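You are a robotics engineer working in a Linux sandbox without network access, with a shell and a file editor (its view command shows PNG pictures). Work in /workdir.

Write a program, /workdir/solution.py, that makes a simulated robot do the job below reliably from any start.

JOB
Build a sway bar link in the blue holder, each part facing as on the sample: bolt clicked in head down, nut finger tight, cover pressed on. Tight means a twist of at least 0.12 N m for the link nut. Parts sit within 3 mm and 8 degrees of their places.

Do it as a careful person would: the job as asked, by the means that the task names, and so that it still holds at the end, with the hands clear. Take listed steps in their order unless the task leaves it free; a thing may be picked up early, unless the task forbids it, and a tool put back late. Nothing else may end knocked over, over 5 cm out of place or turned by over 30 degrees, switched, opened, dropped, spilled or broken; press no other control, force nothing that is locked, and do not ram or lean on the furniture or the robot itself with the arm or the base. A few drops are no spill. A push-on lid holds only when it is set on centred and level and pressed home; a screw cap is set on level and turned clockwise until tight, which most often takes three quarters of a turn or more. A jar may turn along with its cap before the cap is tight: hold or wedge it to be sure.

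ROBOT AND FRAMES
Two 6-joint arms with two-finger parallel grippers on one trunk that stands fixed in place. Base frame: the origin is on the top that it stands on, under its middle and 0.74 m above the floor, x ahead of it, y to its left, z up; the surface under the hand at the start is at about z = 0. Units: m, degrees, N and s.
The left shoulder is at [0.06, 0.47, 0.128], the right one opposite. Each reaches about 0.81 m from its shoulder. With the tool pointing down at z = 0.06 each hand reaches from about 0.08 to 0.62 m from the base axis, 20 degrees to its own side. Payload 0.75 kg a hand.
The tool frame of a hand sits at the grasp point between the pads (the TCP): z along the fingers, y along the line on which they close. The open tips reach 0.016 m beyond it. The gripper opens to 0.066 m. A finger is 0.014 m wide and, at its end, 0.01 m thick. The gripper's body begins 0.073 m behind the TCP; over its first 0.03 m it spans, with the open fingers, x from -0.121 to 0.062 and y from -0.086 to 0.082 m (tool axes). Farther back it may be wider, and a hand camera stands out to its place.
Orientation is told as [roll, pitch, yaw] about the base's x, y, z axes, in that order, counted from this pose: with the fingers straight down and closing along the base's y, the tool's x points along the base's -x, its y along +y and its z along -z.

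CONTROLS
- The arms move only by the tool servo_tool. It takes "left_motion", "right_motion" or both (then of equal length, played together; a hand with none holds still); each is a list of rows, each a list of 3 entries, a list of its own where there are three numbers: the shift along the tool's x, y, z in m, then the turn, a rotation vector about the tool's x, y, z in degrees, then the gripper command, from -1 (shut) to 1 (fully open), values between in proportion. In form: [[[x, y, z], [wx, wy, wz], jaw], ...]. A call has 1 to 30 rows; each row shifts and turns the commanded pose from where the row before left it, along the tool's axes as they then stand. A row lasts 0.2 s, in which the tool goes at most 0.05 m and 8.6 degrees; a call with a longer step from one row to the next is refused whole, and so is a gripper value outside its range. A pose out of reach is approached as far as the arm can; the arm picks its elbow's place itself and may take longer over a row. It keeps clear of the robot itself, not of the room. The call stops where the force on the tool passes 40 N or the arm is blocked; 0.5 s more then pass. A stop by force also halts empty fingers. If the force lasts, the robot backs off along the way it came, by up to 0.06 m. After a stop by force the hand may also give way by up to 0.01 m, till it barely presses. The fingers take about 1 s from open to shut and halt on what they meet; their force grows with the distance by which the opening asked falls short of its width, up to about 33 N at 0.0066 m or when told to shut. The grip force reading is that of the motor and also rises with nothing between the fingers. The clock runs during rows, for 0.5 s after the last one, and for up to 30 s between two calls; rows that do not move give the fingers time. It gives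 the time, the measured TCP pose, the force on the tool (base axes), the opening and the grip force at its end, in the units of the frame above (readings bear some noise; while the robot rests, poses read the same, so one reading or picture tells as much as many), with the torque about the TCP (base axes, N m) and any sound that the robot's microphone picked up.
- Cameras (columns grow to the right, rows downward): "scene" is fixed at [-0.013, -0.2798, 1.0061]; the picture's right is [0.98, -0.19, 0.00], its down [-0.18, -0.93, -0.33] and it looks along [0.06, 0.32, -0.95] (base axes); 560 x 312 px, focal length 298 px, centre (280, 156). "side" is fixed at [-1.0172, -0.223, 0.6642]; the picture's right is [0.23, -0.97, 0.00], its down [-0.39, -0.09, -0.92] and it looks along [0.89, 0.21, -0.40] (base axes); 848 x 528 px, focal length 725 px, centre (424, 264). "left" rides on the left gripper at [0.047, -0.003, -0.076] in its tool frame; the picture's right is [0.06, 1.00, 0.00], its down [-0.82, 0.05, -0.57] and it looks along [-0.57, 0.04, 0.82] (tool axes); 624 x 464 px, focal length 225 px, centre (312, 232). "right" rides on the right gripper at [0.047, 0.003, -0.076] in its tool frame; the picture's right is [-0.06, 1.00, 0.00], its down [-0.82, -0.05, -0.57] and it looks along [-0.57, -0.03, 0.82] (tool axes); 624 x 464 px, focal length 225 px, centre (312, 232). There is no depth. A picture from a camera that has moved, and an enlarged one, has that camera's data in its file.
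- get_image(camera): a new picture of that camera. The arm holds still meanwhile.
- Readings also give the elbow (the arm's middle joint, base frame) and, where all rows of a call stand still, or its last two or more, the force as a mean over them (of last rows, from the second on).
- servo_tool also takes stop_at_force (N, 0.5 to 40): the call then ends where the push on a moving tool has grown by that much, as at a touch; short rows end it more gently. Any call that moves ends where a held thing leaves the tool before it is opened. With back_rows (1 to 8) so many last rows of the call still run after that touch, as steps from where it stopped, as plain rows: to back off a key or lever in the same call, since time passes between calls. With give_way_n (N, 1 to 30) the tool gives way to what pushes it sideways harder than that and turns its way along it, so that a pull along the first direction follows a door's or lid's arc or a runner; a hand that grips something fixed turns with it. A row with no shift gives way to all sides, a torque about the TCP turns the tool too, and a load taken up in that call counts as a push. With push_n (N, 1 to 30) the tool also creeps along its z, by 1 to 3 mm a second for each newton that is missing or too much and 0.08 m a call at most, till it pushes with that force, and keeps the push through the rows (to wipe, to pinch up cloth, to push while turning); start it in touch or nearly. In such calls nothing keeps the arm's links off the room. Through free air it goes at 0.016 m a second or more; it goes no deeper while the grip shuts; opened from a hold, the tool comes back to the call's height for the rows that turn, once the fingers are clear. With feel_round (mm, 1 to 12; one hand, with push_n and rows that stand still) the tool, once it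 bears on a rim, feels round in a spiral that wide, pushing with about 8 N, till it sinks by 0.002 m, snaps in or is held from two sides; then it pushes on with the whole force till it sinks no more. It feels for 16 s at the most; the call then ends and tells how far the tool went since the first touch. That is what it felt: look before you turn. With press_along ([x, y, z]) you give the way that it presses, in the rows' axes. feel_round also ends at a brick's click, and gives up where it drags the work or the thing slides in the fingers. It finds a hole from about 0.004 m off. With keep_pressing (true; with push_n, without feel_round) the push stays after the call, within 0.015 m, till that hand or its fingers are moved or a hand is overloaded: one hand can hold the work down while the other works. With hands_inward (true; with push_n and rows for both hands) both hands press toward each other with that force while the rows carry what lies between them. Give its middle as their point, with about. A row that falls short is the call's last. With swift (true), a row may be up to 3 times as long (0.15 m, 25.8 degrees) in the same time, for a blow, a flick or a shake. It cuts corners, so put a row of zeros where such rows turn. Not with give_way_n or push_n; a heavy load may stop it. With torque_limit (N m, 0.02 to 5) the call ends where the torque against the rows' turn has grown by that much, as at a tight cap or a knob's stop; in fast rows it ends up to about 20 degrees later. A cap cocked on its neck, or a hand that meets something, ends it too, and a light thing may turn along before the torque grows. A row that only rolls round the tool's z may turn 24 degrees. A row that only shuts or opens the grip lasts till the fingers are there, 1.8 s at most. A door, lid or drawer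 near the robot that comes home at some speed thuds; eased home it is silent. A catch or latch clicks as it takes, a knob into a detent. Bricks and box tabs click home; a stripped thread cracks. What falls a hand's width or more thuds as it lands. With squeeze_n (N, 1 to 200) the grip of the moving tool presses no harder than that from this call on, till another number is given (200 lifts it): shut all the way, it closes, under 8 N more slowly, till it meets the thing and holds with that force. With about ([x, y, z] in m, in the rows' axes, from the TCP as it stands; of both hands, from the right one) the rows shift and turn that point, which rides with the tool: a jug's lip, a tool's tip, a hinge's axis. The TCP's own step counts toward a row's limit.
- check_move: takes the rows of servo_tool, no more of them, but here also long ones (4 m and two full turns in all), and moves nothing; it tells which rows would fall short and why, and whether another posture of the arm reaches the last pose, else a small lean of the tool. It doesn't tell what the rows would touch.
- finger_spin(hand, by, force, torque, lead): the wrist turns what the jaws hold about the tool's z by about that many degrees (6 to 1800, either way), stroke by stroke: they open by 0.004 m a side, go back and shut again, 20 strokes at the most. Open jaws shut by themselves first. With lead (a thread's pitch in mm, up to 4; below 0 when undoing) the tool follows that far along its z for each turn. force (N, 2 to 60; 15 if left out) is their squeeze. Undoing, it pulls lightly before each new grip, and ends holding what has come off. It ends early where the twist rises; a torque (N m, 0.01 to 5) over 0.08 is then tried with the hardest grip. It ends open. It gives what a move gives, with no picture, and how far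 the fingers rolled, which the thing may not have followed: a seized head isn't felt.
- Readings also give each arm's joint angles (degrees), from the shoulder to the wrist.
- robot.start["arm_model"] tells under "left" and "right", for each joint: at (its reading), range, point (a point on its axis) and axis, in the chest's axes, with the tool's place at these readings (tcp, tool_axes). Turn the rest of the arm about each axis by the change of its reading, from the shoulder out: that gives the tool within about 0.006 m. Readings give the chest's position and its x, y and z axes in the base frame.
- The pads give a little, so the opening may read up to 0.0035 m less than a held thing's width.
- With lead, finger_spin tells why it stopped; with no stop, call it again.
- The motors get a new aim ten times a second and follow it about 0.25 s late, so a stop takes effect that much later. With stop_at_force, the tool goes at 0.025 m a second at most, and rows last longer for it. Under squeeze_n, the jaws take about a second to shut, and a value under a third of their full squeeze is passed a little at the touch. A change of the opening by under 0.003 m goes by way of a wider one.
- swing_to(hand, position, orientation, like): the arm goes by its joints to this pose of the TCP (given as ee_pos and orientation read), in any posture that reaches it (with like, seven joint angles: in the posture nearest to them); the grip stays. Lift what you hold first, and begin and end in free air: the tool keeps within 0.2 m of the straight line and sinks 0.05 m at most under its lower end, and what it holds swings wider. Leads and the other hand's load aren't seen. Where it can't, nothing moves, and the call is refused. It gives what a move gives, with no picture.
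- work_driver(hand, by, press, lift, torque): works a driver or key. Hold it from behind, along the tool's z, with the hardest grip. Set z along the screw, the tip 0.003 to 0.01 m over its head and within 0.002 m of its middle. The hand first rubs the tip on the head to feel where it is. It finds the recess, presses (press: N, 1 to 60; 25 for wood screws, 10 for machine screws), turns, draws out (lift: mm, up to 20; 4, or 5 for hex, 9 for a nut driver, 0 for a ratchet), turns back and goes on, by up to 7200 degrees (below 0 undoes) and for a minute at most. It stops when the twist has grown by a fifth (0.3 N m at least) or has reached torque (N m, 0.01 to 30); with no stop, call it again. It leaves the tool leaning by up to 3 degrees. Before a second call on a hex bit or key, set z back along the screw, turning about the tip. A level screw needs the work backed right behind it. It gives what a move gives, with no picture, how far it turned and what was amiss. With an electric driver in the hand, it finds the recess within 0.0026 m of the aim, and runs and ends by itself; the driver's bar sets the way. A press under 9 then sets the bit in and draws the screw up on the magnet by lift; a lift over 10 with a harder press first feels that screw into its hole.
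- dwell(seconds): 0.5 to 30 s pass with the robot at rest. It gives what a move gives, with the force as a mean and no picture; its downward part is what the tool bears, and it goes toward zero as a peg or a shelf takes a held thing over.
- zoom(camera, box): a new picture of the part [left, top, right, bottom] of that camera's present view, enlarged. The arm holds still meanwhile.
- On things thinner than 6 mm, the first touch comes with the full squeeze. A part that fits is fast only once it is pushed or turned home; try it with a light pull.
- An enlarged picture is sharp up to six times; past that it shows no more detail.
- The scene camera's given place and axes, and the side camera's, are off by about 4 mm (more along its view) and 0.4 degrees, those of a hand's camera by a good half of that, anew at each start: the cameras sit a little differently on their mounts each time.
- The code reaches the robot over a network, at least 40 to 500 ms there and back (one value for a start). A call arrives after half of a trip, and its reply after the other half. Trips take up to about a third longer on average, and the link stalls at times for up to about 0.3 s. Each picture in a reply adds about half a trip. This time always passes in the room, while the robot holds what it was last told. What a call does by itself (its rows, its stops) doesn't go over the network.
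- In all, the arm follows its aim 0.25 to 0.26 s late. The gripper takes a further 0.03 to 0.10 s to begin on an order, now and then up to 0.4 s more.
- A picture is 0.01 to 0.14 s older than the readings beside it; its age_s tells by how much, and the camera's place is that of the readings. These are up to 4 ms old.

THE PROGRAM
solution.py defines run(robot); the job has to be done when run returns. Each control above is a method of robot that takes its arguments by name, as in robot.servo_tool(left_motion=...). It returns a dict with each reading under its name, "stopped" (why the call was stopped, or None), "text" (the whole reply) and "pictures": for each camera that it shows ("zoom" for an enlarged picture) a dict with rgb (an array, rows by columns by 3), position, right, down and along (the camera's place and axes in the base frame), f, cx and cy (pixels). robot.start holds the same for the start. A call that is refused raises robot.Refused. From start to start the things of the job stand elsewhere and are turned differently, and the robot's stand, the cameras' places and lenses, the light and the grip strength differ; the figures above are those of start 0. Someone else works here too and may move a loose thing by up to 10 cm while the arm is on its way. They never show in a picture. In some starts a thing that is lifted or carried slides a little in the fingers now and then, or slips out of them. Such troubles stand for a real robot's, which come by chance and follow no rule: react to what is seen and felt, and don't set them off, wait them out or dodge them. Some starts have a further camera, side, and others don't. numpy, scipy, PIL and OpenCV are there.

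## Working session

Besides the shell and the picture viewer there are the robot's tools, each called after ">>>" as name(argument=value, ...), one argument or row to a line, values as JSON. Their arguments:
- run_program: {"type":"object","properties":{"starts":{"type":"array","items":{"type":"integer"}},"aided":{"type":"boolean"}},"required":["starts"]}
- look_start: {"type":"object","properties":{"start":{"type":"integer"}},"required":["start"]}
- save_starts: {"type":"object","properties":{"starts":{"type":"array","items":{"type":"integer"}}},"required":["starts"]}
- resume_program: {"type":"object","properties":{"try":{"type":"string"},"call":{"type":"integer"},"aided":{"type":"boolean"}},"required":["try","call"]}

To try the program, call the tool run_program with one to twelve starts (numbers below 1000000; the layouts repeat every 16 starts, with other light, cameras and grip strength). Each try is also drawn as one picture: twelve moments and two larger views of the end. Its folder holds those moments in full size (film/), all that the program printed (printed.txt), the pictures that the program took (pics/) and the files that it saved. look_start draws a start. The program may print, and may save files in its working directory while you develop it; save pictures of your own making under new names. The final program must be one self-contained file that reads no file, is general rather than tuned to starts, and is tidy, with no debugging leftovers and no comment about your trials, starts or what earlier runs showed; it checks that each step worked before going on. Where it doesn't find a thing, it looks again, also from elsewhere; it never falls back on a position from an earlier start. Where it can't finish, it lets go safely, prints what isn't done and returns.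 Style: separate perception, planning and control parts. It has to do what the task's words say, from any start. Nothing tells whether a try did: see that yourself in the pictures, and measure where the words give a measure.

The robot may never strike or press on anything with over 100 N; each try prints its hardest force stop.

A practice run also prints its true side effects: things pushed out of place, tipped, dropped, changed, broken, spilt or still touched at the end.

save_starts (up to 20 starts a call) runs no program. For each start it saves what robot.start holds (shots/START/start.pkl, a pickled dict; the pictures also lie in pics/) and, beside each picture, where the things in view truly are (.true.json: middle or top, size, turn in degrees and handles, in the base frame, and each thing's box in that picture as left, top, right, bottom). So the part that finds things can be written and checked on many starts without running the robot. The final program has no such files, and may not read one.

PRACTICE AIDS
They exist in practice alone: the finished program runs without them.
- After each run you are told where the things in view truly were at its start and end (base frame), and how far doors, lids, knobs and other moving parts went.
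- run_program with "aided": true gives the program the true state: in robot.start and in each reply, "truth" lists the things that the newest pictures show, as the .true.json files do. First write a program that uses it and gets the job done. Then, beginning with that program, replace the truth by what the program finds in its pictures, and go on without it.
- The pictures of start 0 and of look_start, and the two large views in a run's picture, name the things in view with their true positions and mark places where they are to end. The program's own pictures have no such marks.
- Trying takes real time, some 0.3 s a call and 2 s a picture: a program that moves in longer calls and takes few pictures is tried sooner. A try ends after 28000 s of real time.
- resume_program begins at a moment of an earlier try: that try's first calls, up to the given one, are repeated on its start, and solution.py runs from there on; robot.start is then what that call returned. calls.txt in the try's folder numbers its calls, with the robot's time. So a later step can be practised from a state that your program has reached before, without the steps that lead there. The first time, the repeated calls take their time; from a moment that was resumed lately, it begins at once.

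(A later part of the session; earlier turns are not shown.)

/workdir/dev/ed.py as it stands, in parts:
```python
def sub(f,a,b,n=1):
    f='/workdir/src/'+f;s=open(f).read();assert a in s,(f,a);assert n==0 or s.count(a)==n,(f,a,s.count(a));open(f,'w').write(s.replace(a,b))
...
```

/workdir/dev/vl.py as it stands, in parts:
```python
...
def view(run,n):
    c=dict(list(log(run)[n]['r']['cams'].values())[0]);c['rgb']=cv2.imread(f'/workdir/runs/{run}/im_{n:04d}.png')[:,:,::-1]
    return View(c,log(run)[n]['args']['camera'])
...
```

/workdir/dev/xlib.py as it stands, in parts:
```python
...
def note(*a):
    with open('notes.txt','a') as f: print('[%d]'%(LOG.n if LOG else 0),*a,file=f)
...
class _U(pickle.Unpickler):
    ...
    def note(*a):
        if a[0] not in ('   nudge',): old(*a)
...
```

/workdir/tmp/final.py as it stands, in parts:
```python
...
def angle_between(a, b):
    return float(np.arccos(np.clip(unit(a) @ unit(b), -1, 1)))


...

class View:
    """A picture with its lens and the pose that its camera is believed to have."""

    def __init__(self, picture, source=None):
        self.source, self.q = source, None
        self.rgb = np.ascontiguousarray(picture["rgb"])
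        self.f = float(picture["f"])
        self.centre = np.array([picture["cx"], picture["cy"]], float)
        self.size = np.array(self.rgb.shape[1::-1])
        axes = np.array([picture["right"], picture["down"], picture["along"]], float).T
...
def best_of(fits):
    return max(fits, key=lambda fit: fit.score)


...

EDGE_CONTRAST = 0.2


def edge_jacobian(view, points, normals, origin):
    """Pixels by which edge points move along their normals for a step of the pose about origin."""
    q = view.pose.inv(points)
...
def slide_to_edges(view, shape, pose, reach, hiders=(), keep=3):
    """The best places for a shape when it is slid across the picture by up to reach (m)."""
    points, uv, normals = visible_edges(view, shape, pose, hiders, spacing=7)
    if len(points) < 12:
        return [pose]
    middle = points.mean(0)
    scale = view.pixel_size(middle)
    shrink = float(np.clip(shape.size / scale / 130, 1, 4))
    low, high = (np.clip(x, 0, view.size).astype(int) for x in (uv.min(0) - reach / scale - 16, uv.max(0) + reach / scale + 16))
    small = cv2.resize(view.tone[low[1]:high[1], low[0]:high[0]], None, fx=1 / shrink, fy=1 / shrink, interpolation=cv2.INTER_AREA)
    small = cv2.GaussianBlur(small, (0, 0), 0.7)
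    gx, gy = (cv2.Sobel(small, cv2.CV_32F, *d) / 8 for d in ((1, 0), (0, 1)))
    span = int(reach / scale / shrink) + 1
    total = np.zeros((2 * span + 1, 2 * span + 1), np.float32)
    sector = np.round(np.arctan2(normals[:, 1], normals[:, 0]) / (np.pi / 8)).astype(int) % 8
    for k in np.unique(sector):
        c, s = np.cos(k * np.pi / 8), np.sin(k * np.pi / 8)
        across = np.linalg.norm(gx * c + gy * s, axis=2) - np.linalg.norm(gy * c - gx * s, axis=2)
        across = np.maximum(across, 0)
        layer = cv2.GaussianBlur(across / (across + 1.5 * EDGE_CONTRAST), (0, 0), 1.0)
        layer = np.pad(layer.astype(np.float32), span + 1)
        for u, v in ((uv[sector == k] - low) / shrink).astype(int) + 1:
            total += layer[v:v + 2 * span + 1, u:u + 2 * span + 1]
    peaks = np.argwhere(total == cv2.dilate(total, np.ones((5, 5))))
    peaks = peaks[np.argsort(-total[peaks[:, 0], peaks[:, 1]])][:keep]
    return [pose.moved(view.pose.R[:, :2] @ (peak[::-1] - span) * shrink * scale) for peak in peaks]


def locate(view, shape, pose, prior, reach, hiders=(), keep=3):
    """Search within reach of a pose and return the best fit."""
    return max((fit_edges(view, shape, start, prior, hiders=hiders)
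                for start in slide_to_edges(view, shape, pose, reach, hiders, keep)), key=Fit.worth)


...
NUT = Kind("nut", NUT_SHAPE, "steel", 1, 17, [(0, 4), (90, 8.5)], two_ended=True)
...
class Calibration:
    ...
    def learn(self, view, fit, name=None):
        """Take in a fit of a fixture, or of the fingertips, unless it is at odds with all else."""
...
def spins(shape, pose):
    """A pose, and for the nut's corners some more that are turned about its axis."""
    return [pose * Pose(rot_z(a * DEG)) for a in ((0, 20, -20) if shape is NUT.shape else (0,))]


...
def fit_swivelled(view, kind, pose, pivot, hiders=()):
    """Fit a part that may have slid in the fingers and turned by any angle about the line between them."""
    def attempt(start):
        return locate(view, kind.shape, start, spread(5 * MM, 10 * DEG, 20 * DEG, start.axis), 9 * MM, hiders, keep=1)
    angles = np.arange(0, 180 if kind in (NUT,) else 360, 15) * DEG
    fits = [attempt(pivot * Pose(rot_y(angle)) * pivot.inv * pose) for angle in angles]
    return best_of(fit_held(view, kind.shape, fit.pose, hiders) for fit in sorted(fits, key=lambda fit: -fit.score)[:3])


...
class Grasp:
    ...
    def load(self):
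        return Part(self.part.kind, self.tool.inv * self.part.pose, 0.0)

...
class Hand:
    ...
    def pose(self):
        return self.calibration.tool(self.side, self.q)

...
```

```bash
cd /workdir && sed -n 2061,2480p solution.py
```

```text
    def read_joints(self, pose):
        q = joints_for(self.side, pose)
        if q is None:
            raise Stuck(f"a pose lies beyond the {self.side} arm's reach")
        return q - self.calibration.slip(self.side)

    @staticmethod
    def play(q):
        """Half the range of commands over which friction holds each joint."""
        return np.array([0.15, 0.3 + 2.05 * wrist_radius(q), 0.45, 0.15, 0.2, 0.15]) * DEG

    def lag(self, q, way):
        """Command less reading at which each joint slips forward (way 1), slips back (-1) or holds best (0)."""
        sag = np.array([0, 3.4 * wrist_radius(q) - 0.2, 0.38, 0, 0, 0]) * DEG
        return self.drift + way * self.play(q) - sag

    def holding(self):
        """The ways that keep each joint safely at rest for the least change of its command."""
        play = self.play(self.q)
        safe = np.maximum(1 - 0.7 * DEG / play, 0)
        return np.clip((self.aim - self.q - self.lag(self.q, 0)) / play, -safe, safe)

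    def learn_drift(self, before, way):
        """After a move in free air, correct the lag by where the joints came to rest."""
        play, strain = self.play(self.q), self.aim - self.q - self.lag(self.q, 0)
        slipped = ((self.q - before) * way > 0.06 * DEG) & (np.abs(way) == 1)
        surplus = strain - np.where(slipped, way * play, np.clip(strain, -play, play))
        self.drift = np.clip(self.drift + 0.4 * surplus, -1.5 * DEG, 1.5 * DEG)

    def rows(self, joints):
        """The servo's rows that lead from each posture to the next."""
        poses = [tool_at(self.side, q) for q in joints]
        moves = [a.inv * b for a, b in zip(poses, poses[1:])]
        return [[move.p.tolist(), (rotvec(move.R) / DEG).tolist(), self.jaw] for move in moves]

    def may_reach(self, poses):
        """Whether the robot lets the tool go through some poses, which it does not close to its own body."""
        goals = [self.read_joints(pose) for pose in poses]
        for goal in goals:
            rows = self.rows([*np.linspace(self.aim, goals[0], 8), goal])
            if re.search(rf"\b{len(rows)} \(", self.link("check_move", **{self.side + "_motion": rows})["text"]):
                return False
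        return True

    def drive(self, aims, step=0.04, rest=0, **options):
        """Take the commanded joints through the aims, then stand still for so many rows, and longer near the arm's
        full stretch, where the servo is slow to arrive."""
        joints = [self.aim]
        for aim in aims:
            last = joints[-1]
            shift, turn = 5 * np.linalg.norm([row[:2] for row in self.rows(np.linspace(last, aim, 6))], axis=2).max(0)
            count = max(stride(last, aim) / step, shift / step, turn / 7, np.abs(aim - last).max() / (7 * DEG))
            joints += list(np.linspace(last, aim, int(count) + 2)[1:])
        joints += [joints[-1]] * (rest + int(np.clip((54 * DEG - joints[-1][2]) / (3 * DEG), 0, 8)))
        while len(joints) > 1:
            rows = self.rows(joints[:31])
            reply = self.read(self.link("servo_tool", **{self.side + "_motion": rows}, **options))
            if reply["stopped"] or "out of reach" in reply["text"]:
                self.aim, self.adrift = self.q + self.lag(self.q, 0), True
                raise Halted(f"the {self.side} arm was stopped: {reply['stopped'] or 'out of reach'}")
            joints = joints[len(rows):]
            self.aim = joints[0]

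    def anchor(self):
        """In free air, set the commanded pose to a known one."""
        self.drift, self.adrift = np.zeros(6), False
        self.aim = self.q + self.lag(self.q, 0)
        pose = tool_at(self.side, self.aim).moved(-self.calibration.footing[self.side])
        angles = Rotation.from_matrix(pose.R @ DOWN).as_euler("xyz", degrees=True)
        self.read(self.link("swing_to", hand=self.side, position=pose.p.tolist(), orientation=angles.tolist(),
                            like=self.posture))

    def through(self, joints, step, free=True):
        """Go through postures as they are read, each joint led by the lag that its way of turning calls for."""
        aims, way = [], None
        for a, b in zip(joints, joints[1:]):
            last, way = way, np.clip((b - a) * LEVERS / (0.1 * stride(a, b) + 1e-9), -1, 1)
            if last is None or np.abs(way - last).max() > 0.7:
                aims.append(a + self.lag(a, way))
            aims.append(b + self.lag(b, way))
        self.drive(aims, step)
        if free:
            self.learn_drift(joints[-2], way)

    def follow(self, path, pace=1.0):
        """Go along true joint waypoints."""
        self.through([q - self.calibration.slip(self.side) for q in path], 0.04 * pace)

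    def slide(self, goal, step=0.01, free=True):
        """Go straight to a pose."""
        start = self.pose
        shares = np.linspace(0, 1, int(norm(goal.p - start.p) / 0.015) + 2)
        self.through([self.read_joints(start.toward(goal, share)) for share in shares], step, free)

    def open(self, width, rest=3, **options):
        self.set_opening(width)
        self.drive([], rest=rest, **options)

    def set_opening(self, width):
        """Have the fingers go to a width during the next move."""
        self.jaw = float(np.clip(2 * width / FULL_WIDTH - 1, -1, 1))

    def nudge(self, turn, rest=0):
        """Slowly turn some joints and hold the others; returns the way that each was led."""
        way = np.where(turn != 0, np.sign(turn), self.holding())
        self.drive([self.q + turn + self.lag(self.q, way)], 0.004, rest)
        return way

    def relax(self):
        """Command what keeps every joint where it is."""
        self.nudge(np.zeros(6))

    def raised(self, goal, height, point=(0, 0, 0)):
        """The pose from which the shoulder alone lowers a point of the tool by a height into the goal."""
        q = self.read_joints(goal) + self.calibration.slip(self.side)
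        return tool_at(self.side, q + SHOULDER_ONLY * height / joint_slope(self.side, q, point)[2, 1])

    def sink(self, depth, point=(0, 0, 0)):
        """Lower a point of the tool by the shoulder alone; what stops it is pressed by about 1 N for each mm left."""
        self.nudge(-SHOULDER_ONLY * depth / joint_slope(self.side, self.true_joints, point)[2, 1], rest=1)

    def settle(self, goal, point=(0, 0, 0), within=0.5 * MM, slack=2 * MM, tries=14):
        """Nudge single joints until a point of the tool is at its place in the goal, or within slack of it on the
        shoulder's arc, or until the joints lag so far that something must be in the way. Returns how many nudges
        that took."""
        target, drift = self.read_joints(goal), self.drift
        for attempt in range(tries):
            miss, ease = goal(point) - self.pose(point), 1 + attempt / tries
            if norm(miss) > 20 * MM:
                raise Stuck(f"the {self.side} hand does not get where it should")
            slope = joint_slope(self.side, self.true_joints, point)
            turn = np.zeros(6)
            turn[[1, 3, 4]] = np.linalg.solve(slope[:, [1, 3, 4]], miss)
            lean = angle_between(tool_at(self.side, self.true_joints + turn).axis, goal.axis)
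            aside = norm(slope[:2, 3:5] @ turn[3:5])
            spin = (goal.minus(self.pose)[3:]) @ goal.axis
            if aside < within * ease and abs(miss[2]) < slack * ease and lean < 1.5 * DEG * ease and abs(spin) < 2 * DEG:
                return attempt
            if np.abs(self.drift - drift).max() > 0.8 * DEG:
                self.drift = (self.drift + drift) / 2
                self.relax()
                break
            if lean > 1.3 * DEG * ease:
                turn = target - self.q
            turn[5] = spin * (abs(spin) > 1.2 * DEG)
            worth = np.abs(turn) * np.r_[np.linalg.norm(slope, axis=0)[:5], 1]
            turn *= worth > np.array([within, 0.7 * slack, within, 0.5 * within, 0.5 * within, 0])
            before = self.q
            self.learn_drift(before, self.nudge(turn))
        return tries

    def rise(self, height):
        """Go straight up, from wherever the arm may be in touch."""
        self.slide(self.pose.moved(height * UP), free=False)
        if self.adrift:
            self.anchor()

    def roll(self, angle):
        """Turn the wrist alone to an angle."""
        self.drive([np.r_[self.aim[:5], angle]])

    def twist(self, angle, torque):
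        """Turn the wrist by an angle against a thread; returns whether the torque (N m) ended that."""
        try:
            self.drive([self.aim + angle * np.eye(6)[5]], torque_limit=torque)
        except Halted as halt:
            if "torque" not in str(halt):
                raise
            return True
        return False


# ======================================================================
# Control: moving about and looking
# ======================================================================

WORK_AREA = np.array([(x, y, z) for x in (-0.15, 0.40) for y in (-0.42, 0.42) for z in (0, 0.05)]
                     + [(x, y, 0.2) for x in (-0.12, 0.38) for y in (-0.2, 0.2)])
SEARCH_PLACES = [(-0.02, 0.17), (0.2, 0.3), (0.22, 0.08), (0.22, -0.1), (0.2, -0.3), (-0.02, -0.2)]
FAR_LOOKS = [(0, 0, 0.28), (80, 0, 0.23), (-80, 0, 0.23), (0, -20, 0.24), (0, 30, 0.22)]
NEAR_LOOKS = [(-50, 0, 0.2), (60, 0, 0.12)]


class Rig:
    """The robot with what it knows: it moves its hands clear of things, and looks."""

    def __init__(self, robot):
        self.link = Link(robot)
        self.calibration = Calibration(robot.start)
        self.hands = {side: Hand(self.link, side, self.calibration) for side in SIDES}
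        self.eyes = Eyes(self.link, self.calibration, self.hands)
        self.scene = Scene(self.calibration)
        self.planner = Planner(self.scene, self.hands)

    def loaded_hand(self):
        return next((hand for hand in self.hands.values() if hand.load), None)

    def travel(self, hand, goal, berth=20 * MM):
        self.park(self.hands[other_side(hand.side)])
        hand.follow(*self.planner.route(hand, goal, berth))

    def come_down(self, hand, goal):
        """Go to a pose close over something by way of a higher one, as a long move may end too low."""
        self.travel(hand, hand.raised(goal, 14 * MM), 15 * MM)
        hand.slide(hand.raised(goal, 2 * MM))
        hand.settle(goal, within=2 * MM, tries=4)

    def park(self, hand):
        if not hand.parked:
            hand.follow(*self.planner.route(hand, PARKED[hand.side], 20 * MM))
            hand.anchor()

    def draw_back(self):
        """Take both hands up and out of the scene camera's view, before anything is known of the table."""
        for side, hand in self.hands.items():
            tucked = joints_for(side, Pose(grip_axes(hand.q[0]), flat(SHOULDER[side]) + 0.33 * heading(hand.q[0]) + 0.3 * UP))
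            hand.follow([hand.true_joints, tucked, joints_for(side, PARKED[side])])
            hand.anchor()

    def hiders(self, hand, point, but=()):
        """Tests for what the hand's load and the parts about a point hide."""
        load = [hidden_by(hand.load.kind.shape, hand.pose * hand.load.pose)] if hand.load else []
        return load + self.scene.hiders(point, but)

    def look_at(self, point, pitch, distance, turn=0.0, part=None):
        """Bring a hand's camera to see a point, and the part there, from close by; returns that hand."""
        rated = []
        for side, hand in self.hands.items():
            effort = norm(flat(point - SHOULDER[side])) + 0.3 * self.planner.idle(side) + bool(hand.load)
            poses = self.planner.lookouts(side, point, turn, pitch, distance, 15 * MM)
            for rank, pose in enumerate(poses if part else islice(poses, 1)):
                blindness = self.planner.blindness(side, pose, part) if part else 0
                rated.append((effort + 0.02 * rank + 0.04 * strain(joints_for(side, pose)) + blindness, hand, pose))
        if not rated:
            raise Stuck("neither hand's camera can be brought to the place")
        _, hand, pose = min(rated, key=lambda entry: entry[0])
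        if not hand.load:
            hand.set_opening(FULL_WIDTH)
        self.travel(hand, pose, 15 * MM)
        return hand

    def sight_fingertips(self, hand):
        """Learn how the camera sits on the hand."""
        shape = fingertips(FULL_WIDTH)
        view = self.eyes.at(hand.side, corners(shape, hand.pose), 12 * MM)
        view.blind[:] = False
        tool = self.calibration.tool(hand.side, view.q)
        prior = spread(8 * MM, 0.05 * DEG, 0.5 * DEG, view.pose.axis)
        fit = shaken(view, shape, locate(view, shape, tool, prior, 8 * MM), prior, depth_shakes(view, tool, 0.015))
        return fit.score > 0.4 and self.calibration.learn(view, fit)

    def sight_fixture(self, hand, name):
        """Learn from a fixture where the hand truly is."""
        shape, pose = FIXTURES[name], self.scene.fixture(name)
        doubt = self.calibration.doubt(self.eyes.lens(hand.side), name)
        view = self.eyes.at(hand.side, corners(shape, pose), 2.5 * doubt + 4 * MM)
        view.blind |= silhouette(view, POLE, Pose())
        hiders = self.hiders(hand, pose.p, [part for part in self.scene.parts if part.peg]) if doubt < 3 * MM else ()
        fit = fit_fixture(view, shape, self.scene.stocked(name), pose, doubt, hiders)
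        taken = fit.score > 0.35 and self.calibration.learn(view, fit, name)
        return taken

    def sight_from(self, hand, names, turn, pitch, distance):
        """Sight the nearest of some fixtures that the hand can get a look at in this way."""
        shoulder = SHOULDER[hand.side]
        for name in sorted(self.scene.fixtures & names, key=lambda name: norm(self.scene.fixture(name).p - shoulder)):
            for pose in self.planner.lookouts(hand.side, self.scene.fixture(name).p, turn * DEG, pitch * DEG, distance, 20 * MM):
                self.travel(hand, pose)
                return self.sight_fixture(hand, name)
        return False

    def calibrate(self, hand):
        for looks in (FAR_LOOKS, FAR_LOOKS[:1] + FAR_LOOKS[:0:-1]):
            self.sight_fingertips(hand)
            boards = self.scene.fixtures - {"holder"} or {"holder"}
            taken = sum(self.sight_from(hand, boards, *look) for look in looks)
            self.sight_fingertips(hand)
            if taken >= 3:
                for look in NEAR_LOOKS:
                    self.sight_from(hand, {"holder"}, *look)
                return
            self.calibration.unlearn([s for s in self.calibration.sightings if s.source == hand.side])
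        raise Stuck(f"the {hand.side} hand cannot tell where it is")

    def overview(self):
        for hand in self.hands.values():
            self.park(hand)
        return self.eyes.mosaic("scene", WORK_AREA, 0.75 * MM)

    def get_bearings(self):
        """Find the fixtures, learn from them where the hands truly are, and find the parts."""
        view = self.overview()
        self.scene.note_layout(view)
        if not self.scene.fixtures:
            raise Stuck("neither the holder nor a parts board is seen")
        for hand in self.hands.values():
            self.calibrate(hand)
        self.scene.note_layout(self.calibration.adopt(view))
        self.find_parts(view, layout=True)
        if "holder" not in self.scene.fixtures:
            raise Stuck("the holder is not found")

    def find_parts(self, overview, layout=False):
        """Note the parts in an overview; the hands' cameras search for the rest, or for the rest of the layout too."""
        self.scene.note_parts(overview)
        for x, y in SEARCH_PLACES:
            kinds = self.scene.missing()
            if kinds or layout and self.scene.unknown():
                hand = self.look_at(np.array([x, y, 0]), -10 * DEG, 0.25 if layout else 0.2)
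                around = [(x + dx, y + dy, 0) for dx in (-0.17, 0.17) for dy in (-0.17, 0.17)]
                view = self.eyes.mosaic(hand.side, np.array(around), 0.7 * MM)
                if layout:
                    self.scene.note_layout(view)
                self.scene.note_parts(view, kinds)
        self.scene.note_parts(overview, self.scene.missing(), lenient=True)

    def survey(self):
        """Bring what is known of the table up to date."""
        view = self.overview()
        self.scene.follow_boards(view)
        self.scene.note_layout(view)
        self.find_parts(view)


# ======================================================================
# Control: taking parts and setting them down
# ======================================================================

FOUND, SURE = 0.3, 0.45


class Handling:
    """Picks parts up, keeps track of them in the hand, and sets them down."""

    def __init__(self, rig):
        self.rig, self.scene, self.eyes, self.planner = rig, rig.scene, rig.eyes, rig.planner

    def missed(self, hand, part):
        """Note that a part is not there for a hand; one on a peg is given up only after some more looks."""
        self.scene.mirages.append((part.kind, part.pose.p, hand.pose(HAND_CAMERA[hand.side])))
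        if part.peg is None or len(self.scene.failed_looks(part)) > 1:
            self.scene.forget(part)
        return Stuck(f"a {part.kind.name} is not where it was seen")

    def examine(self, part):
        """Tell from close by how a loose part lies."""
        hand = self.rig.look_at(part.pose.p, 10 * DEG, 0.04 + part.kind.half, part=part)
        view = self.eyes.at(hand.side, corners(part.kind.shape, part.pose), 15 * MM)
        fit = self.scene.study(view, part)
        if fit.score < FOUND:
            raise self.missed(hand, part)
        sunk = self.scene.floor(fit.pose.p) - lowest(part_balls(part.kind, fit.pose))
        part.pose, part.doubt, part.examined = fit.pose.moved(np.clip(sunk - 0.5 * MM, 0, 3 * MM) * UP), 1.5 * MM, True

    def refit(self, hand, grasp, reach):
        """Fit the part of a grasp in an enlarged picture, near where it is believed to be."""
        part = grasp.part
        kind = part.kind
        shape, target = (BOLT_END, part.pose * BOLT_TIP) if kind is BOLT else (kind.shape, part.pose)
        view = self.eyes.at(hand.side, corners(shape, target), reach + 3 * MM)
        prior = spread((5 * MM, 5 * MM, 1.5 * MM), (1 if kind is BOLT else 4) * DEG, 20 * DEG, target.axis)
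        hiders = self.scene.hiders(target.p, [part])
        fit = best_of(locate(view, shape, start, prior, reach, hiders, keep=2) for start in spins(shape, target))
        fit = settled(view, kind, fit, hiders)
        pose = fit.pose * target.inv * part.pose
        if fit.score < FOUND:
            raise self.missed(hand, part)
        if kind is NUT:
            grasp.R = rot_z(wrap(pose.minus(part.pose)[5], 60 * DEG)) @ grasp.R
        part.pose = pose

    def take(self, grasp):
        hand, part = self.rig.hands[grasp.side], grasp.part
        hand.set_opening(grasp.opening)
        self.rig.travel(hand, grasp.backed(grasp.hover))
        self.refit(hand, grasp, 8 * MM)
        above = grasp.bite + 4 * MM + min(part.kind.half - grasp.along, 12 * MM)
        hand.slide(grasp.backed(above))
        self.refit(hand, grasp, 3 * MM)
        hand.settle(grasp.backed(above), grasp.pinch, 1.2 * MM)
        if norm(hand.pose.p - grasp.backed(above).p) > 10 * MM:
            raise Stuck(f"something keeps the hand from a {part.kind.name}")
        hand.slide(grasp.tool)
        hand.settle(grasp.tool, grasp.pinch, 0.8 * MM, (3 if grasp.by_ends else 0.8) * MM)
        hand.open(0, rest=4)
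        if not -4 * MM < hand.width - grasp.width < 3.5 * MM:
            hand.open(grasp.opening)
            raise self.missed(hand, part)
        hand.load = Part(part.kind, hand.pose.inv * part.pose, 0.0)
        hand.load.pose.p[1] = 0
        try:
            hand.slide(self.planner.lift(hand, part))
        finally:
            if hand.holds:
                self.scene.forget(part)
        self.check_load(hand)

    def check_load(self, hand):
        """Find how the load lies in the fingers; returns by what angle it has turned there."""
        load, kind = hand.load, hand.load.kind
        if not hand.holds:
            raise Stuck(f"the {kind.name} has slipped out of the fingers")
        before = load.pose
        fit = self.sight_bolt(hand) if kind is BOLT else self.sight_load(hand)
        new = hand.pose.inv * fit.pose
        if fit.score < FOUND:
            raise Stuck(f"the {kind.name} is not seen in the fingers")
        load.pose = new
        return min(angle_between(new.axis, axis) for axis in (before.axis, -before.axis)[:1 + kind.two_ended])

    def sight_load(self, hand):
        """Fit the load where it was; only if it is not clearly there, also as if it had swivelled in the fingers."""
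        load, kind = hand.load, hand.load.kind
        hiders = [hidden_by(BOLT.shape, part.pose) for part in self.scene.stack[:1]]
        pose = hand.pose * load.pose
        view = self.eyes.at(hand.side, corners(kind.shape, pose), 6 * MM)
        fit = fit_held(view, kind.shape, pose, hiders)
        unmoved = norm(fit.pose.p - pose.p) < 1.2 * MM and angle_between(fit.pose.axis, pose.axis) < 2.5 * DEG
        if fit.score < (FOUND if unmoved else SURE):
            pivot = hand.pose * Pose(None, (PAD_X, 0, min(load.pose.p[2], TIP_Z - 4 * MM)))
```

```bash
cd /workdir && sed -n 2481,2900p solution.py
```

```text
            swivelled = fit_swivelled(view, kind, pose, pivot, hiders)
            centred = abs(hand.pose.inv(swivelled.pose.p)[1]) < 2 * MM
            if centred and swivelled.score > fit.score + 0.08 and swivelled.worth() > 1.1 * fit.worth():
                return swivelled
        return fit

    def sight_bolt(self, hand):
        """Fit the held bolt's upper end, which may have slid along its length, and then its head."""
        load = hand.load
        end = hand.pose * load.pose * BOLT_TIP
        view = self.eyes.at(hand.side, corners(BOLT_END, end), 6 * MM)
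        fit = fit_held(view, BOLT_END, end)
        if fit.score < SURE:
            slid = [end.moved(-slide * MM * end.axis) for slide in range(-12, 40, 5)]
            view = self.eyes.at(hand.side, np.vstack([corners(BOLT_END, pose) for pose in slid]), 6 * MM)
            fit = best_of(fit_held(view, BOLT_END, pose) for pose in slid)
        if fit.score > FOUND:
            held = Pose(load.pose.R, hand.pose.inv(fit.pose.p)) * BOLT_TIP.inv
            for reach in (8 * MM, 30 * MM):
                view = self.eyes.at(hand.side, (hand.pose * held)([(0, 0, -0.079)]), 12 * MM + reach)
                fit = fit_head(view, hand.pose * held, reach)
                if fit.score > FOUND:
                    break
        return fit

    def lose(self, hand):
        """Give up a load that has slipped out; the bolt is expected to stand on its head below the hand."""
        if hand.load and hand.load.kind is BOLT and self.scene.lacks(BOLT):
            place = flat(hand.pose(hand.load.pose.p))
            self.scene.parts.append(Part(BOLT, Pose(None, place + (self.scene.floor(place) + BOLT.half) * UP), 6 * MM))
        self.let_go(hand)

    def let_go(self, hand):
        if hand.opening == 0:
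            hand.open(hand.width + 12 * MM)
        hand.load = None

    def set_down(self, hand, step):
        tool, load = self.planner.setting(hand, step), hand.load
        self.rig.travel(hand, tool.moved(0.035 * UP), 12 * MM)
        hand.slide(tool.moved(4 * MM * UP))
        hand.sink(hand.pose(load.pose.p)[2] - tool(load.pose.p)[2] + 3 * MM, load.pose.p)
        hand.relax()
        self.scene.parts.append(Part(load.kind, hand.pose * load.pose, 5 * MM))
        self.let_go(hand)
        hand.slide(hand.pose.moved(0.04 * UP))
        hand.rise(self.planner.way_out(hand))

    def pick_up(self, part, step, direct=True):
        """Take a part so that it can be mounted or else turned toward that; one that is new is only examined."""
        if not part.examined:
            return self.examine(part)
        grasp = direct and self.planner.direct_grasp(part, step) or self.planner.turning_grasp(part, step)
        if grasp is None:
            part.examined, self.planner.failed_grasps = False, []
            raise Stuck(f"neither hand can get at a {part.kind.name}")
        try:
            self.take(grasp)
        except Stuck:
            self.planner.failed_grasps.append(grasp.tool)
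            part.examined = part.peg is not None
            raise

    def make_room(self):
        """Move the loose parts that lie right beside the link's place to free spots."""
        for _ in range(12):
            hand, parts = self.rig.loaded_hand(), self.planner.in_the_way()
            if hand:
                self.set_down(hand, first_step(hand.load.kind))
            elif parts:
                self.pick_up(parts[0], first_step(parts[0].kind), direct=False)

    def fetch(self, step):
        """Take a part for a step, turning it over first if need be; returns the hand's offer of it."""
        for _ in range(16):
            hand, part = self.rig.loaded_hand(), self.planner.choose(step)
            if hand:
                offer = self.planner.offer(hand.side, hand.load, step)
                if offer:
                    return hand, offer
                self.set_down(hand, step)
            elif part:
                self.pick_up(part, step)
            else:
                raise Stuck(f"no {step.kind.name} is found")
        raise Stuck(f"the {step.kind.name} could not be turned the right way up")


# ======================================================================
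# Control: building the link
# ======================================================================

STROKE, TWIST_STEP, MOST_TORQUE = 300 * DEG, 17 * DEG, 0.3


class Builder:
    """Puts the parts on the link."""

    def __init__(self, rig):
        self.rig, self.scene, self.eyes, self.planner = rig, rig.scene, rig.eyes, rig.planner
        self.handling, self.tight = Handling(rig), False

    def sight(self, hand, shape, pose, reach):
        """Fit a piece of the link in a picture from a hand's camera."""
        view = self.eyes.at(hand.side, corners(shape, pose), reach + 2 * MM)
        own = [part for part in self.scene.stack if part.kind.shape is (BOLT.shape if shape is BOLT_END else shape)][-1:]
        hiders = self.rig.hiders(hand, pose.p, own)
        prior = spread((3 * MM, 3 * MM, 1.5 * MM), 1.5 * DEG, 20 * DEG)
        fit = best_of(locate(view, shape, start, prior, reach, hiders) for start in spins(shape, pose))
        return fit

    def sight_top(self, hand, shape, pose, reach=7 * MM):
        fit = self.sight(hand, shape, pose, reach)
        if fit.score < FOUND or abs(fit.pose.p[2] - pose.p[2]) > 6 * MM:
            raise Stuck("the top of the link is not seen")
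        return Pose(rot_z(fit.pose.yaw), fit.pose.p)

    def sight_tip(self, hand, offer):
        """Aim an offer at the top of the link as the hand's own camera sees it."""
        self.rig.come_down(hand, self.planner.tip_lookout(hand, offer, self.eyes.lens(hand.side)))
        self.keep_hold(hand)
        shape, pose = offer.step.target(offer.place)
        offer.place = self.sight_top(hand, shape, pose)((offer.step.entry - pose.p[2]) * UP)

    def sight_pocket(self, hand, offer):
        """Aim an offer at the holder's pocket as the hand's own camera sees it."""
        self.rig.come_down(hand, offer.tool(24 * MM))
        self.rig.sight_fixture(hand, "holder")
        self.keep_hold(hand)
        holder = self.scene.fixture("holder")
        offer.seat, offer.place = offer.step.seat(holder), holder.p + offer.step.entry * UP

    def depth(self, hand, offer):
        return offer.place[2] - hand.pose(offer.mouth)[2]

    def hover(self, hand, offer, shift=0.0):
        """Hold the load just over its entry, where the shoulder alone will lower it in."""
        for looks in range(4):
            goal = hand.raised(offer.tool().moved(shift), 4 * MM, offer.mouth)
            if norm(goal(offer.mouth) - hand.pose(offer.mouth)) > 6 * MM:
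                hand.slide(hand.raised(goal, offer.step.headroom + 3 * MM, offer.mouth))
            if not hand.settle(goal, offer.mouth, (0.65 if looks else 0.4) * MM, (2 if looks else 1.5) * MM) and looks:
                return
            self.keep_hold(hand)

    def keep_hold(self, hand):
        if self.handling.check_load(hand) > 8 * DEG:
            raise Stuck(f"the {hand.load.kind.name} has turned in the fingers")

    def enter(self, hand, offer, is_in, presses):
        """Lower the load until it has gone in; where it bears on the rim, lift it and try again."""
        for shift in search_spiral(offer.place - offer.tool()(HAND_CAMERA[hand.side])):
            self.hover(hand, offer, shift)
            hand.sink(6 * MM - self.depth(hand, offer), offer.mouth)
            for press in presses:
                if self.depth(hand, offer) > 2 * MM and not is_in():
                    hand.sink(press * MM, offer.mouth)
            if is_in():
                return
            hand.sink(-4 * MM - self.depth(hand, offer), offer.mouth)
            self.keep_hold(hand)
        raise Stuck(f"the {offer.step.kind.name} does not go in")

    def hand_over(self, hand, step):
        """From here on the load belongs to the link."""
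        pose = hand.pose * hand.load.pose if step.kind is NUT else step.seat(self.scene.fixture("holder"))
        self.scene.stack.append(Part(step.kind, pose, 0.0))
        hand.load = None

    def release(self, hand, offer, height):
        self.hand_over(hand, offer.step)
        hand.relax()
        self.handling.let_go(hand)
        hand.slide(offer.tool(height))

    def click_in(self, hand, offer, presses):
        heard = len(self.rig.link.sounds)
        self.enter(hand, offer, lambda: self.rig.link.latched(heard), presses)

    def seat_bolt(self, hand, offer):
        self.sight_pocket(hand, offer)
        self.click_in(hand, offer, (7, 10, 13))
        self.release(hand, offer, 55 * MM)

    def thread_on(self, hand, offer):
        self.sight_tip(hand, offer)
        deepest = self.planner.deepest(hand, offer)
        self.enter(hand, offer, lambda: self.depth(hand, offer) > 7 * MM, (6, 7))
        self.keep_hold(hand)
        while deepest - self.depth(hand, offer) > 4 * MM:
            depth = self.depth(hand, offer)
            hand.slide(offer.tool(-min(deepest, depth + 25 * MM)), free=False)
            if self.depth(hand, offer) < depth + 2 * MM:
                break
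        self.release(hand, offer, 8 * MM)

    def start_nut(self, hand, offer):
        self.sight_tip(hand, offer)
        self.enter(hand, offer, lambda: self.depth(hand, offer) > 1.6 * MM, ())
        self.hand_over(hand, offer.step)
        self.stroke(hand, self.scene.stack[-1])
        hand.rise(self.planner.way_out(hand))
        self.run_down()

    def stroke(self, hand, nut):
        """Turn the gripped nut for as far as the wrist goes, and let go; returns whether it resisted before that.

        A tight nut stops the wrist by its torque or, if the grip is too weak for that, forces the pads apart."""
        held, narrowest, resists = hand.pose.inv * nut.pose, hand.width, False
        hand.sink(THREAD_PITCH + 1.3 * MM, held.p)
        while hand.aim[5] < STROKE / 2 and not resists:
            resists = hand.twist(TWIST_STEP, MOST_TORQUE) or hand.width > narrowest + 1 * MM
            narrowest = min(narrowest, hand.width)
        nut.pose = hand.pose * held
        hand.relax()
        hand.open(NUT.width + 11 * MM)
        return resists

    def reach_over(self, shape, pose):
        """Bring an empty hand over a piece at the top of the link; returns it, and where its camera sees the piece."""
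        side, tool = self.planner.over_link(BOLT_TOP + 16 * MM)
        hand = self.rig.hands[side]
        hand.set_opening(NUT.width + 11 * MM)
        self.rig.come_down(hand, tool)
        pose = self.sight_top(hand, shape, pose)
        hand.settle(tool.moved(flat(pose.p - tool.p)), TIP_Z * UP)
        return hand, pose

    def grip_nut(self, hand, nut):
        """With the open fingers around the nut, wind the wrist back and shut them on two of its flats."""
        grasp = nut_grasp(nut.pose, waist_toward(hand.side, nut.pose.p) + STROKE / 2 - 20 * DEG)
        hand.roll(hand.read_joints(grasp)[5])
        nut.pose = self.sight_top(hand, NUT.shape, Pose(rot_z(nut.pose.yaw), nut.pose.p), 3 * MM)
        hand.settle(nut_grasp(nut.pose, Pose(grasp.R @ DOWN).yaw), TIP_Z * UP, 0.5 * MM, 0.8 * MM)
        hand.open(0, rest=3)
        if abs(hand.width - NUT.width) > 2.5 * MM:
            raise Stuck("the fingers do not get hold of the nut")

    def run_down(self):
        """With the nearer arm, turn the started nut stroke by stroke until it is tight on its seat."""
        nut = self.scene.stack[-1]
        hand, nut.pose = self.reach_over(NUT.shape, Pose(None, nut.pose.p))
        hand.slide(nut_grasp(nut.pose, Pose(hand.pose.R @ DOWN).yaw))
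        for _ in range(14):
            self.grip_nut(hand, nut)
            self.tight = self.stroke(hand, nut) and nut.pose.p[2] < NUT_HEIGHT + 4 * MM
            if self.tight:
                return hand.rise(self.planner.way_out(hand))
        raise Stuck("the nut does not get tight")

    def press_cover(self, hand, offer):
        self.sight_tip(hand, offer)
        self.click_in(hand, offer, (6, 9, 13, 18))
        hand.sink(6 * MM, offer.mouth)
        self.release(hand, offer, 14 * MM)

    def push_home(self, step):
        """Press on a mounted part with the fingertips; on a ring, they straddle the bolt."""
        seat = step.seat(self.scene.fixture("holder"))
        hand, _ = self.reach_over(*((COVER.shape, seat) if step.kind is COVER else (BOLT_END, bolt_end(seat.p))))
        hand.open({BOLT: 0, COVER: 10 * MM}.get(step.kind, 14 * MM))
        start = hand.pose
        room = start(TIP_Z * UP)[2] - max(step.height + step.kind.half, BOLT_TOP - 0.05)
        for depth in np.arange(room, 0, -10 * MM)[::-1]:
            hand.slide(start.moved(-depth * UP), free=False)
            if hand.pose.p[2] > start.p[2] - depth + 5 * MM:
                break
        hand.sink(10 * MM, TIP_Z * UP)
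        hand.slide(start, free=False)

    def back_off(self, hand, step):
        """Free a hand from where a step broke off; a ring that is on the bolt, or a part lost over it, stays there."""
        if hand.load and hand.load.kind is step.kind:
            place = hand.pose(hand.load.pose.p) - self.scene.fixture("holder").p
            threaded = step.kind not in (BOLT, NUT, COVER) and place[2] + step.mouth < BOLT_TOP - 7 * MM
            if norm(flat(place)) < 20 * MM and (threaded or not hand.holds):
                self.hand_over(hand, step)
        if not hand.holds:
            self.handling.lose(hand)
        hand.rise(self.planner.way_out(hand))

    def mount(self, step):
        hand, offer = self.handling.fetch(step)
        {BOLT: self.seat_bolt, NUT: self.start_nut, COVER: self.press_cover}.get(step.kind, self.thread_on)(hand, offer)


# ======================================================================
# Control: the job
# ======================================================================

class Job:
    """Works through the steps, checks each, and gets over what goes wrong on the way."""

    def __init__(self, robot):
        self.rig = Rig(robot)
        self.scene, self.builder = self.rig.scene, Builder(self.rig)
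        self.done, self.heard = 0, 0

    @property
    def step(self):
        return STEPS[min(self.done, len(STEPS) - 1)]

    def seen_on_link(self, step):
        """The pose in which a step's part is seen on the link, from one of a few sides, if it is."""
        seat = step.seat(self.scene.fixture("holder"))
        shape, pose = (BOLT_END, bolt_end(seat.p)) if step.kind is BOLT else (step.kind.shape, seat)
        for turn in np.array([0, 60, -60]) * DEG:
            hand = self.rig.look_at(pose.p, 25 * DEG, 0.1, turn)
            for rise in np.array([0, 5, 10] if step.kind in (NUT, COVER) else [0]) * MM:
                fit = self.builder.sight(hand, shape, pose.moved(rise * UP), 6 * MM)
                if fit.score > 0.4:
                    return seat.moved(fit.pose.p - pose.p)
        return None

    def is_seated(self, step):
        pose = self.seen_on_link(step)
        return pose is not None and abs(pose.p[2] - step.seat(self.scene.fixture("holder")).p[2]) < 4 * MM

    def trace(self, step):
        """Find out whether a step's part, which no hand holds, is on the link or on the table."""
        stack = self.scene.stack
        if len(stack) > self.done:
            pose = self.seen_on_link(step)
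            stack[-1].unseen = pose is None
            if pose is not None:
                stack[-1].pose = pose
                return
        self.rig.survey()
        if not self.scene.lacks(step.kind):
            del stack[self.done:]
            self.builder.tight &= step.kind is not NUT

    def work(self, failures):
        """Do the present step, or what is left of it, and check it."""
        step = self.step
        if failures:
            self.recover(failures)
        if len(self.scene.stack) == self.done:
            self.builder.mount(step)
        elif step.kind is NUT and not self.builder.tight:
            self.builder.run_down()
        elif step.kind is not NUT and not self.is_seated(step):
            self.builder.push_home(step)
        if not self.is_seated(step):
            raise Stuck(f"the {step.kind.name} is not seen in its place")
        self.scene.stack[-1].unseen = False
        catch, since = (step, self.heard) if step.kind is COVER else (STEPS[0], 0)
        if not self.rig.link.latched(since):
            self.builder.push_home(catch)
            if not self.rig.link.latched(since):
                raise Stuck(f"the {catch.kind.name} does not click in")

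    def free_hands(self):
        for hand in self.rig.hands.values():
            if hand.adrift or not hand.parked:
                self.builder.back_off(hand, self.step)

    def recover(self, failures):
        """Look again for what was lost; a part that keeps failing is set down, to be grasped anew."""
        hand = self.rig.loaded_hand()
        if hand is None:
            self.trace(self.step)
        elif failures % 3 == 0 and self.step.kind is not BOLT:
            self.builder.handling.set_down(hand, self.step)

    def persist(self, action, tries):
        """Try an action, which is told how often it has failed, until it works."""
        for failures in range(tries):
            try:
                if failures:
                    self.free_hands()
                return action(failures)
            except Stuck as trouble:
                if failures == tries - 1:
                    raise
                print(f"Trying again: {trouble}.")

    def prepare(self, failures):
        if failures and self.rig.loaded_hand() is None:
            self.rig.survey()
        for part in self.scene.waiting(SPACER):
            self.builder.handling.examine(part)
        self.builder.handling.make_room()

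    def build(self):
        self.rig.draw_back()
        self.persist(lambda failures: self.rig.get_bearings(), 3)
        self.persist(self.prepare, 8)
        while self.done < len(STEPS):
            self.persist(self.work, 10)
            self.done, self.heard = self.done + 1, len(self.rig.link.sounds)

    def withdraw(self):
        """Set down whatever is still held, and take the hands away from the work."""
        with suppress(Stuck):
            self.free_hands()
        for hand in self.rig.hands.values():
            with suppress(Stuck):
                if hand.load:
                    self.builder.handling.set_down(hand, self.step)
            with suppress(Stuck):
                self.rig.park(hand)


def run(robot):
    job = Job(robot)
    try:
        job.build()
        print("The link is built: bolt clicked in, nut tight, cover pressed on.")
    except Stuck as trouble:
        print(f"Stopped, because {trouble}. Not done:", ", ".join(step.kind.name for step in STEPS[job.done:]))
    job.withdraw()
```

```bash
cd /workdir && grep -n -B3 -A2 "return taken\|^        return fit$" src/l_rig.py src/n_build.py | head -60; grep -n "new = hand.pose.inv" -A6 src/m_skills.py; grep -n "Stuck" src/o_job.py; cat dev/ed.py; grep -l Traceback runs/0[56]*/printed.txt
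```

```text
src/l_rig.py-90-        fit = fit_fixture(view, shape, self.scene.stocked(name), pose, doubt, hiders)
src/l_rig.py-91-        taken = fit.score > 0.35 and self.calibration.learn(view, fit, name)
src/l_rig.py-92-        note('fixture', hand.side, name, 'doubt %.1f score %.2f' % (doubt / MM, fit.score), taken, self.calibration.last[0], self.calibration.last[1] * np.repeat([1000, 1 / DEG], 3))
src/l_rig.py:93:        return taken
src/l_rig.py-94-
src/l_rig.py-95-    def sight_from(self, hand, names, turn, pitch, distance):
--
src/n_build.py-22-        prior = spread((3 * MM, 3 * MM, 1.5 * MM), 1.5 * DEG, 20 * DEG)
src/n_build.py-23-        fit = best_of(locate(view, shape, start, prior, reach, hiders) for start in spins(shape, pose))
src/n_build.py-24-        note('sight', round(fit.score, 2), fit.count, fit.pose.minus(pose) * np.repeat([1000, 1 / DEG], 3), fit.pose.p * 1000)
src/n_build.py:25:        return fit
src/n_build.py-26-
src/n_build.py-27-    def sight_top(self, hand, shape, pose, reach=7 * MM):
87:        new = hand.pose.inv * fit.pose
88-        note('load', round(fit.score, 2), new.minus(before) * np.repeat([1000, 1 / DEG], 3), new.p * 1000, new.axis / DEG)
89-        if fit.score < FOUND:
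90-            raise Stuck(f"the {kind.name} is not seen in the fingers")
91-        load.pose = new
92-        return min(angle_between(new.axis, axis) for axis in (before.axis, -before.axis)[:1 + kind.two_ended])
93-
61:            raise Stuck(f"the {step.kind.name} is not seen in its place")
67:                raise Stuck(f"the {catch.kind.name} does not click in")
89:            except Stuck as trouble:
114:        with suppress(Stuck):
117:            with suppress(Stuck):
120:            with suppress(Stuck):
129:    except Stuck as trouble:
def sub(f,a,b,n=1):
    f='/workdir/src/'+f;s=open(f).read();assert a in s,(f,a);assert n==0 or s.count(a)==n,(f,a,s.count(a));open(f,'w').write(s.replace(a,b))
def redef(f,start,new,end=None):
    """replace from the line starting with `start` up to the next def/class at the same or lower indent"""
    import re
    f='/workdir/src/'+f;s=open(f).read();assert s.count(start)==1,(f,start,s.count(start));i=s.index(start);ind=len(start)-len(start.lstrip())
    m=re.search(r'\n\n+(?= {0,%d}\S)'%ind,s[i:]);j=i+m.start()+1 if m else len(s)
    open(f,'w').write(s[:i]+new.lstrip('\n')+s[j:])
```

```bash
cd /workdir && cp -r src tmp/src_bak_0355 && cd dev && python3 - <<'E'
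from ed import *
import re
sub('l_rig.py',"        taken = fit.score > 0.35 and self.calibration.learn(view, fit, name)\n","        taken = fit.score > 0.35 and self.calibration.learn(view, fit, name)  #D\n")
sub('l_rig.py',"        return taken\n","        return taken  #D\n        return fit.score > 0.35 and self.calibration.learn(view, fit, name)\n")
sub('n_build.py',"        fit = best_of(locate(view, shape, start, prior, reach, hiders) for start in spins(shape, pose))\n        note('sight'","        fit = best_of(locate(view, shape, start, prior, reach, hiders) for start in spins(shape, pose))  #D\n        note('sight'")
sub('n_build.py',"        return fit\n","        return fit  #D\n        return best_of(locate(view, shape, start, prior, reach, hiders) for start in spins(shape, pose))\n")
sub('m_skills.py',"""        new = hand.pose.inv * fit.pose
""","""        new = hand.pose.inv * fit.pose  #D
""")
sub('m_skills.py',"""        load.pose = new
        return min(angle_between(new.axis, axis)""","""        load.pose = hand.pose.inv * fit.pose
        return min(angle_between(load.pose.axis, axis)""")
sub('c_fit.py',"""    small = cv2.resize(view.tone[low[1]:high[1], low[0]:high[0]], None, fx=1 / shrink, fy=1 / shrink, interpolation=cv2.INTER_AREA)
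""","""    patch = view.tone[low[1]:high[1], low[0]:high[0]]
    small = cv2.resize(patch, None, fx=1 / shrink, fy=1 / shrink, interpolation=cv2.INTER_AREA)
""")
sub('c_fit.py',"""EDGE_CONTRAST = 0.2


""","")
sub('c_fit.py',"""class View:
""","""EDGE_CONTRAST = 0.2


class View:
""")
sub('o_job.py',"except Stuck as trouble:","except SETBACKS as trouble:",2)
sub('o_job.py',"suppress(Stuck)","suppress(*SETBACKS)",3)
sub('o_job.py',"class Job:\n","SETBACKS = (Stuck, ValueError, np.linalg.LinAlgError, cv2.error)\n\n\nclass Job:\n")
sub('g_detect.py',"180 if kind in (NUT,) else 360","180 if kind is NUT else 360")
E
cd .. && python3 dev/final.py && sed -n '/^class View/,+3p' solution.py && grep -n -B8 "^class View" solution.py && grep -n -B8 "^class Job" solution.py; python3 -c "
import solution; print('ok')"
```

```text
2894 lines; longest 130
unused: []
unused local edges ['eye']
unused imports []
long []
class View:
    """A picture with its lens and the pose that its camera is believed to have."""

    def __init__(self, picture, source=None):
324-
325-# ======================================================================
326-# Perception: pictures, and fitting a model's edges to them
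327-# ======================================================================
328-
329-EDGE_CONTRAST = 0.2
330-
331-
332:class View:
2764-
2765-# ======================================================================
2766-# Control: the job
2767-# ======================================================================
2768-
2769-SETBACKS = (Stuck, ValueError, np.linalg.LinAlgError, cv2.error)
2770-
2771-
2772:class Job:
ok
```

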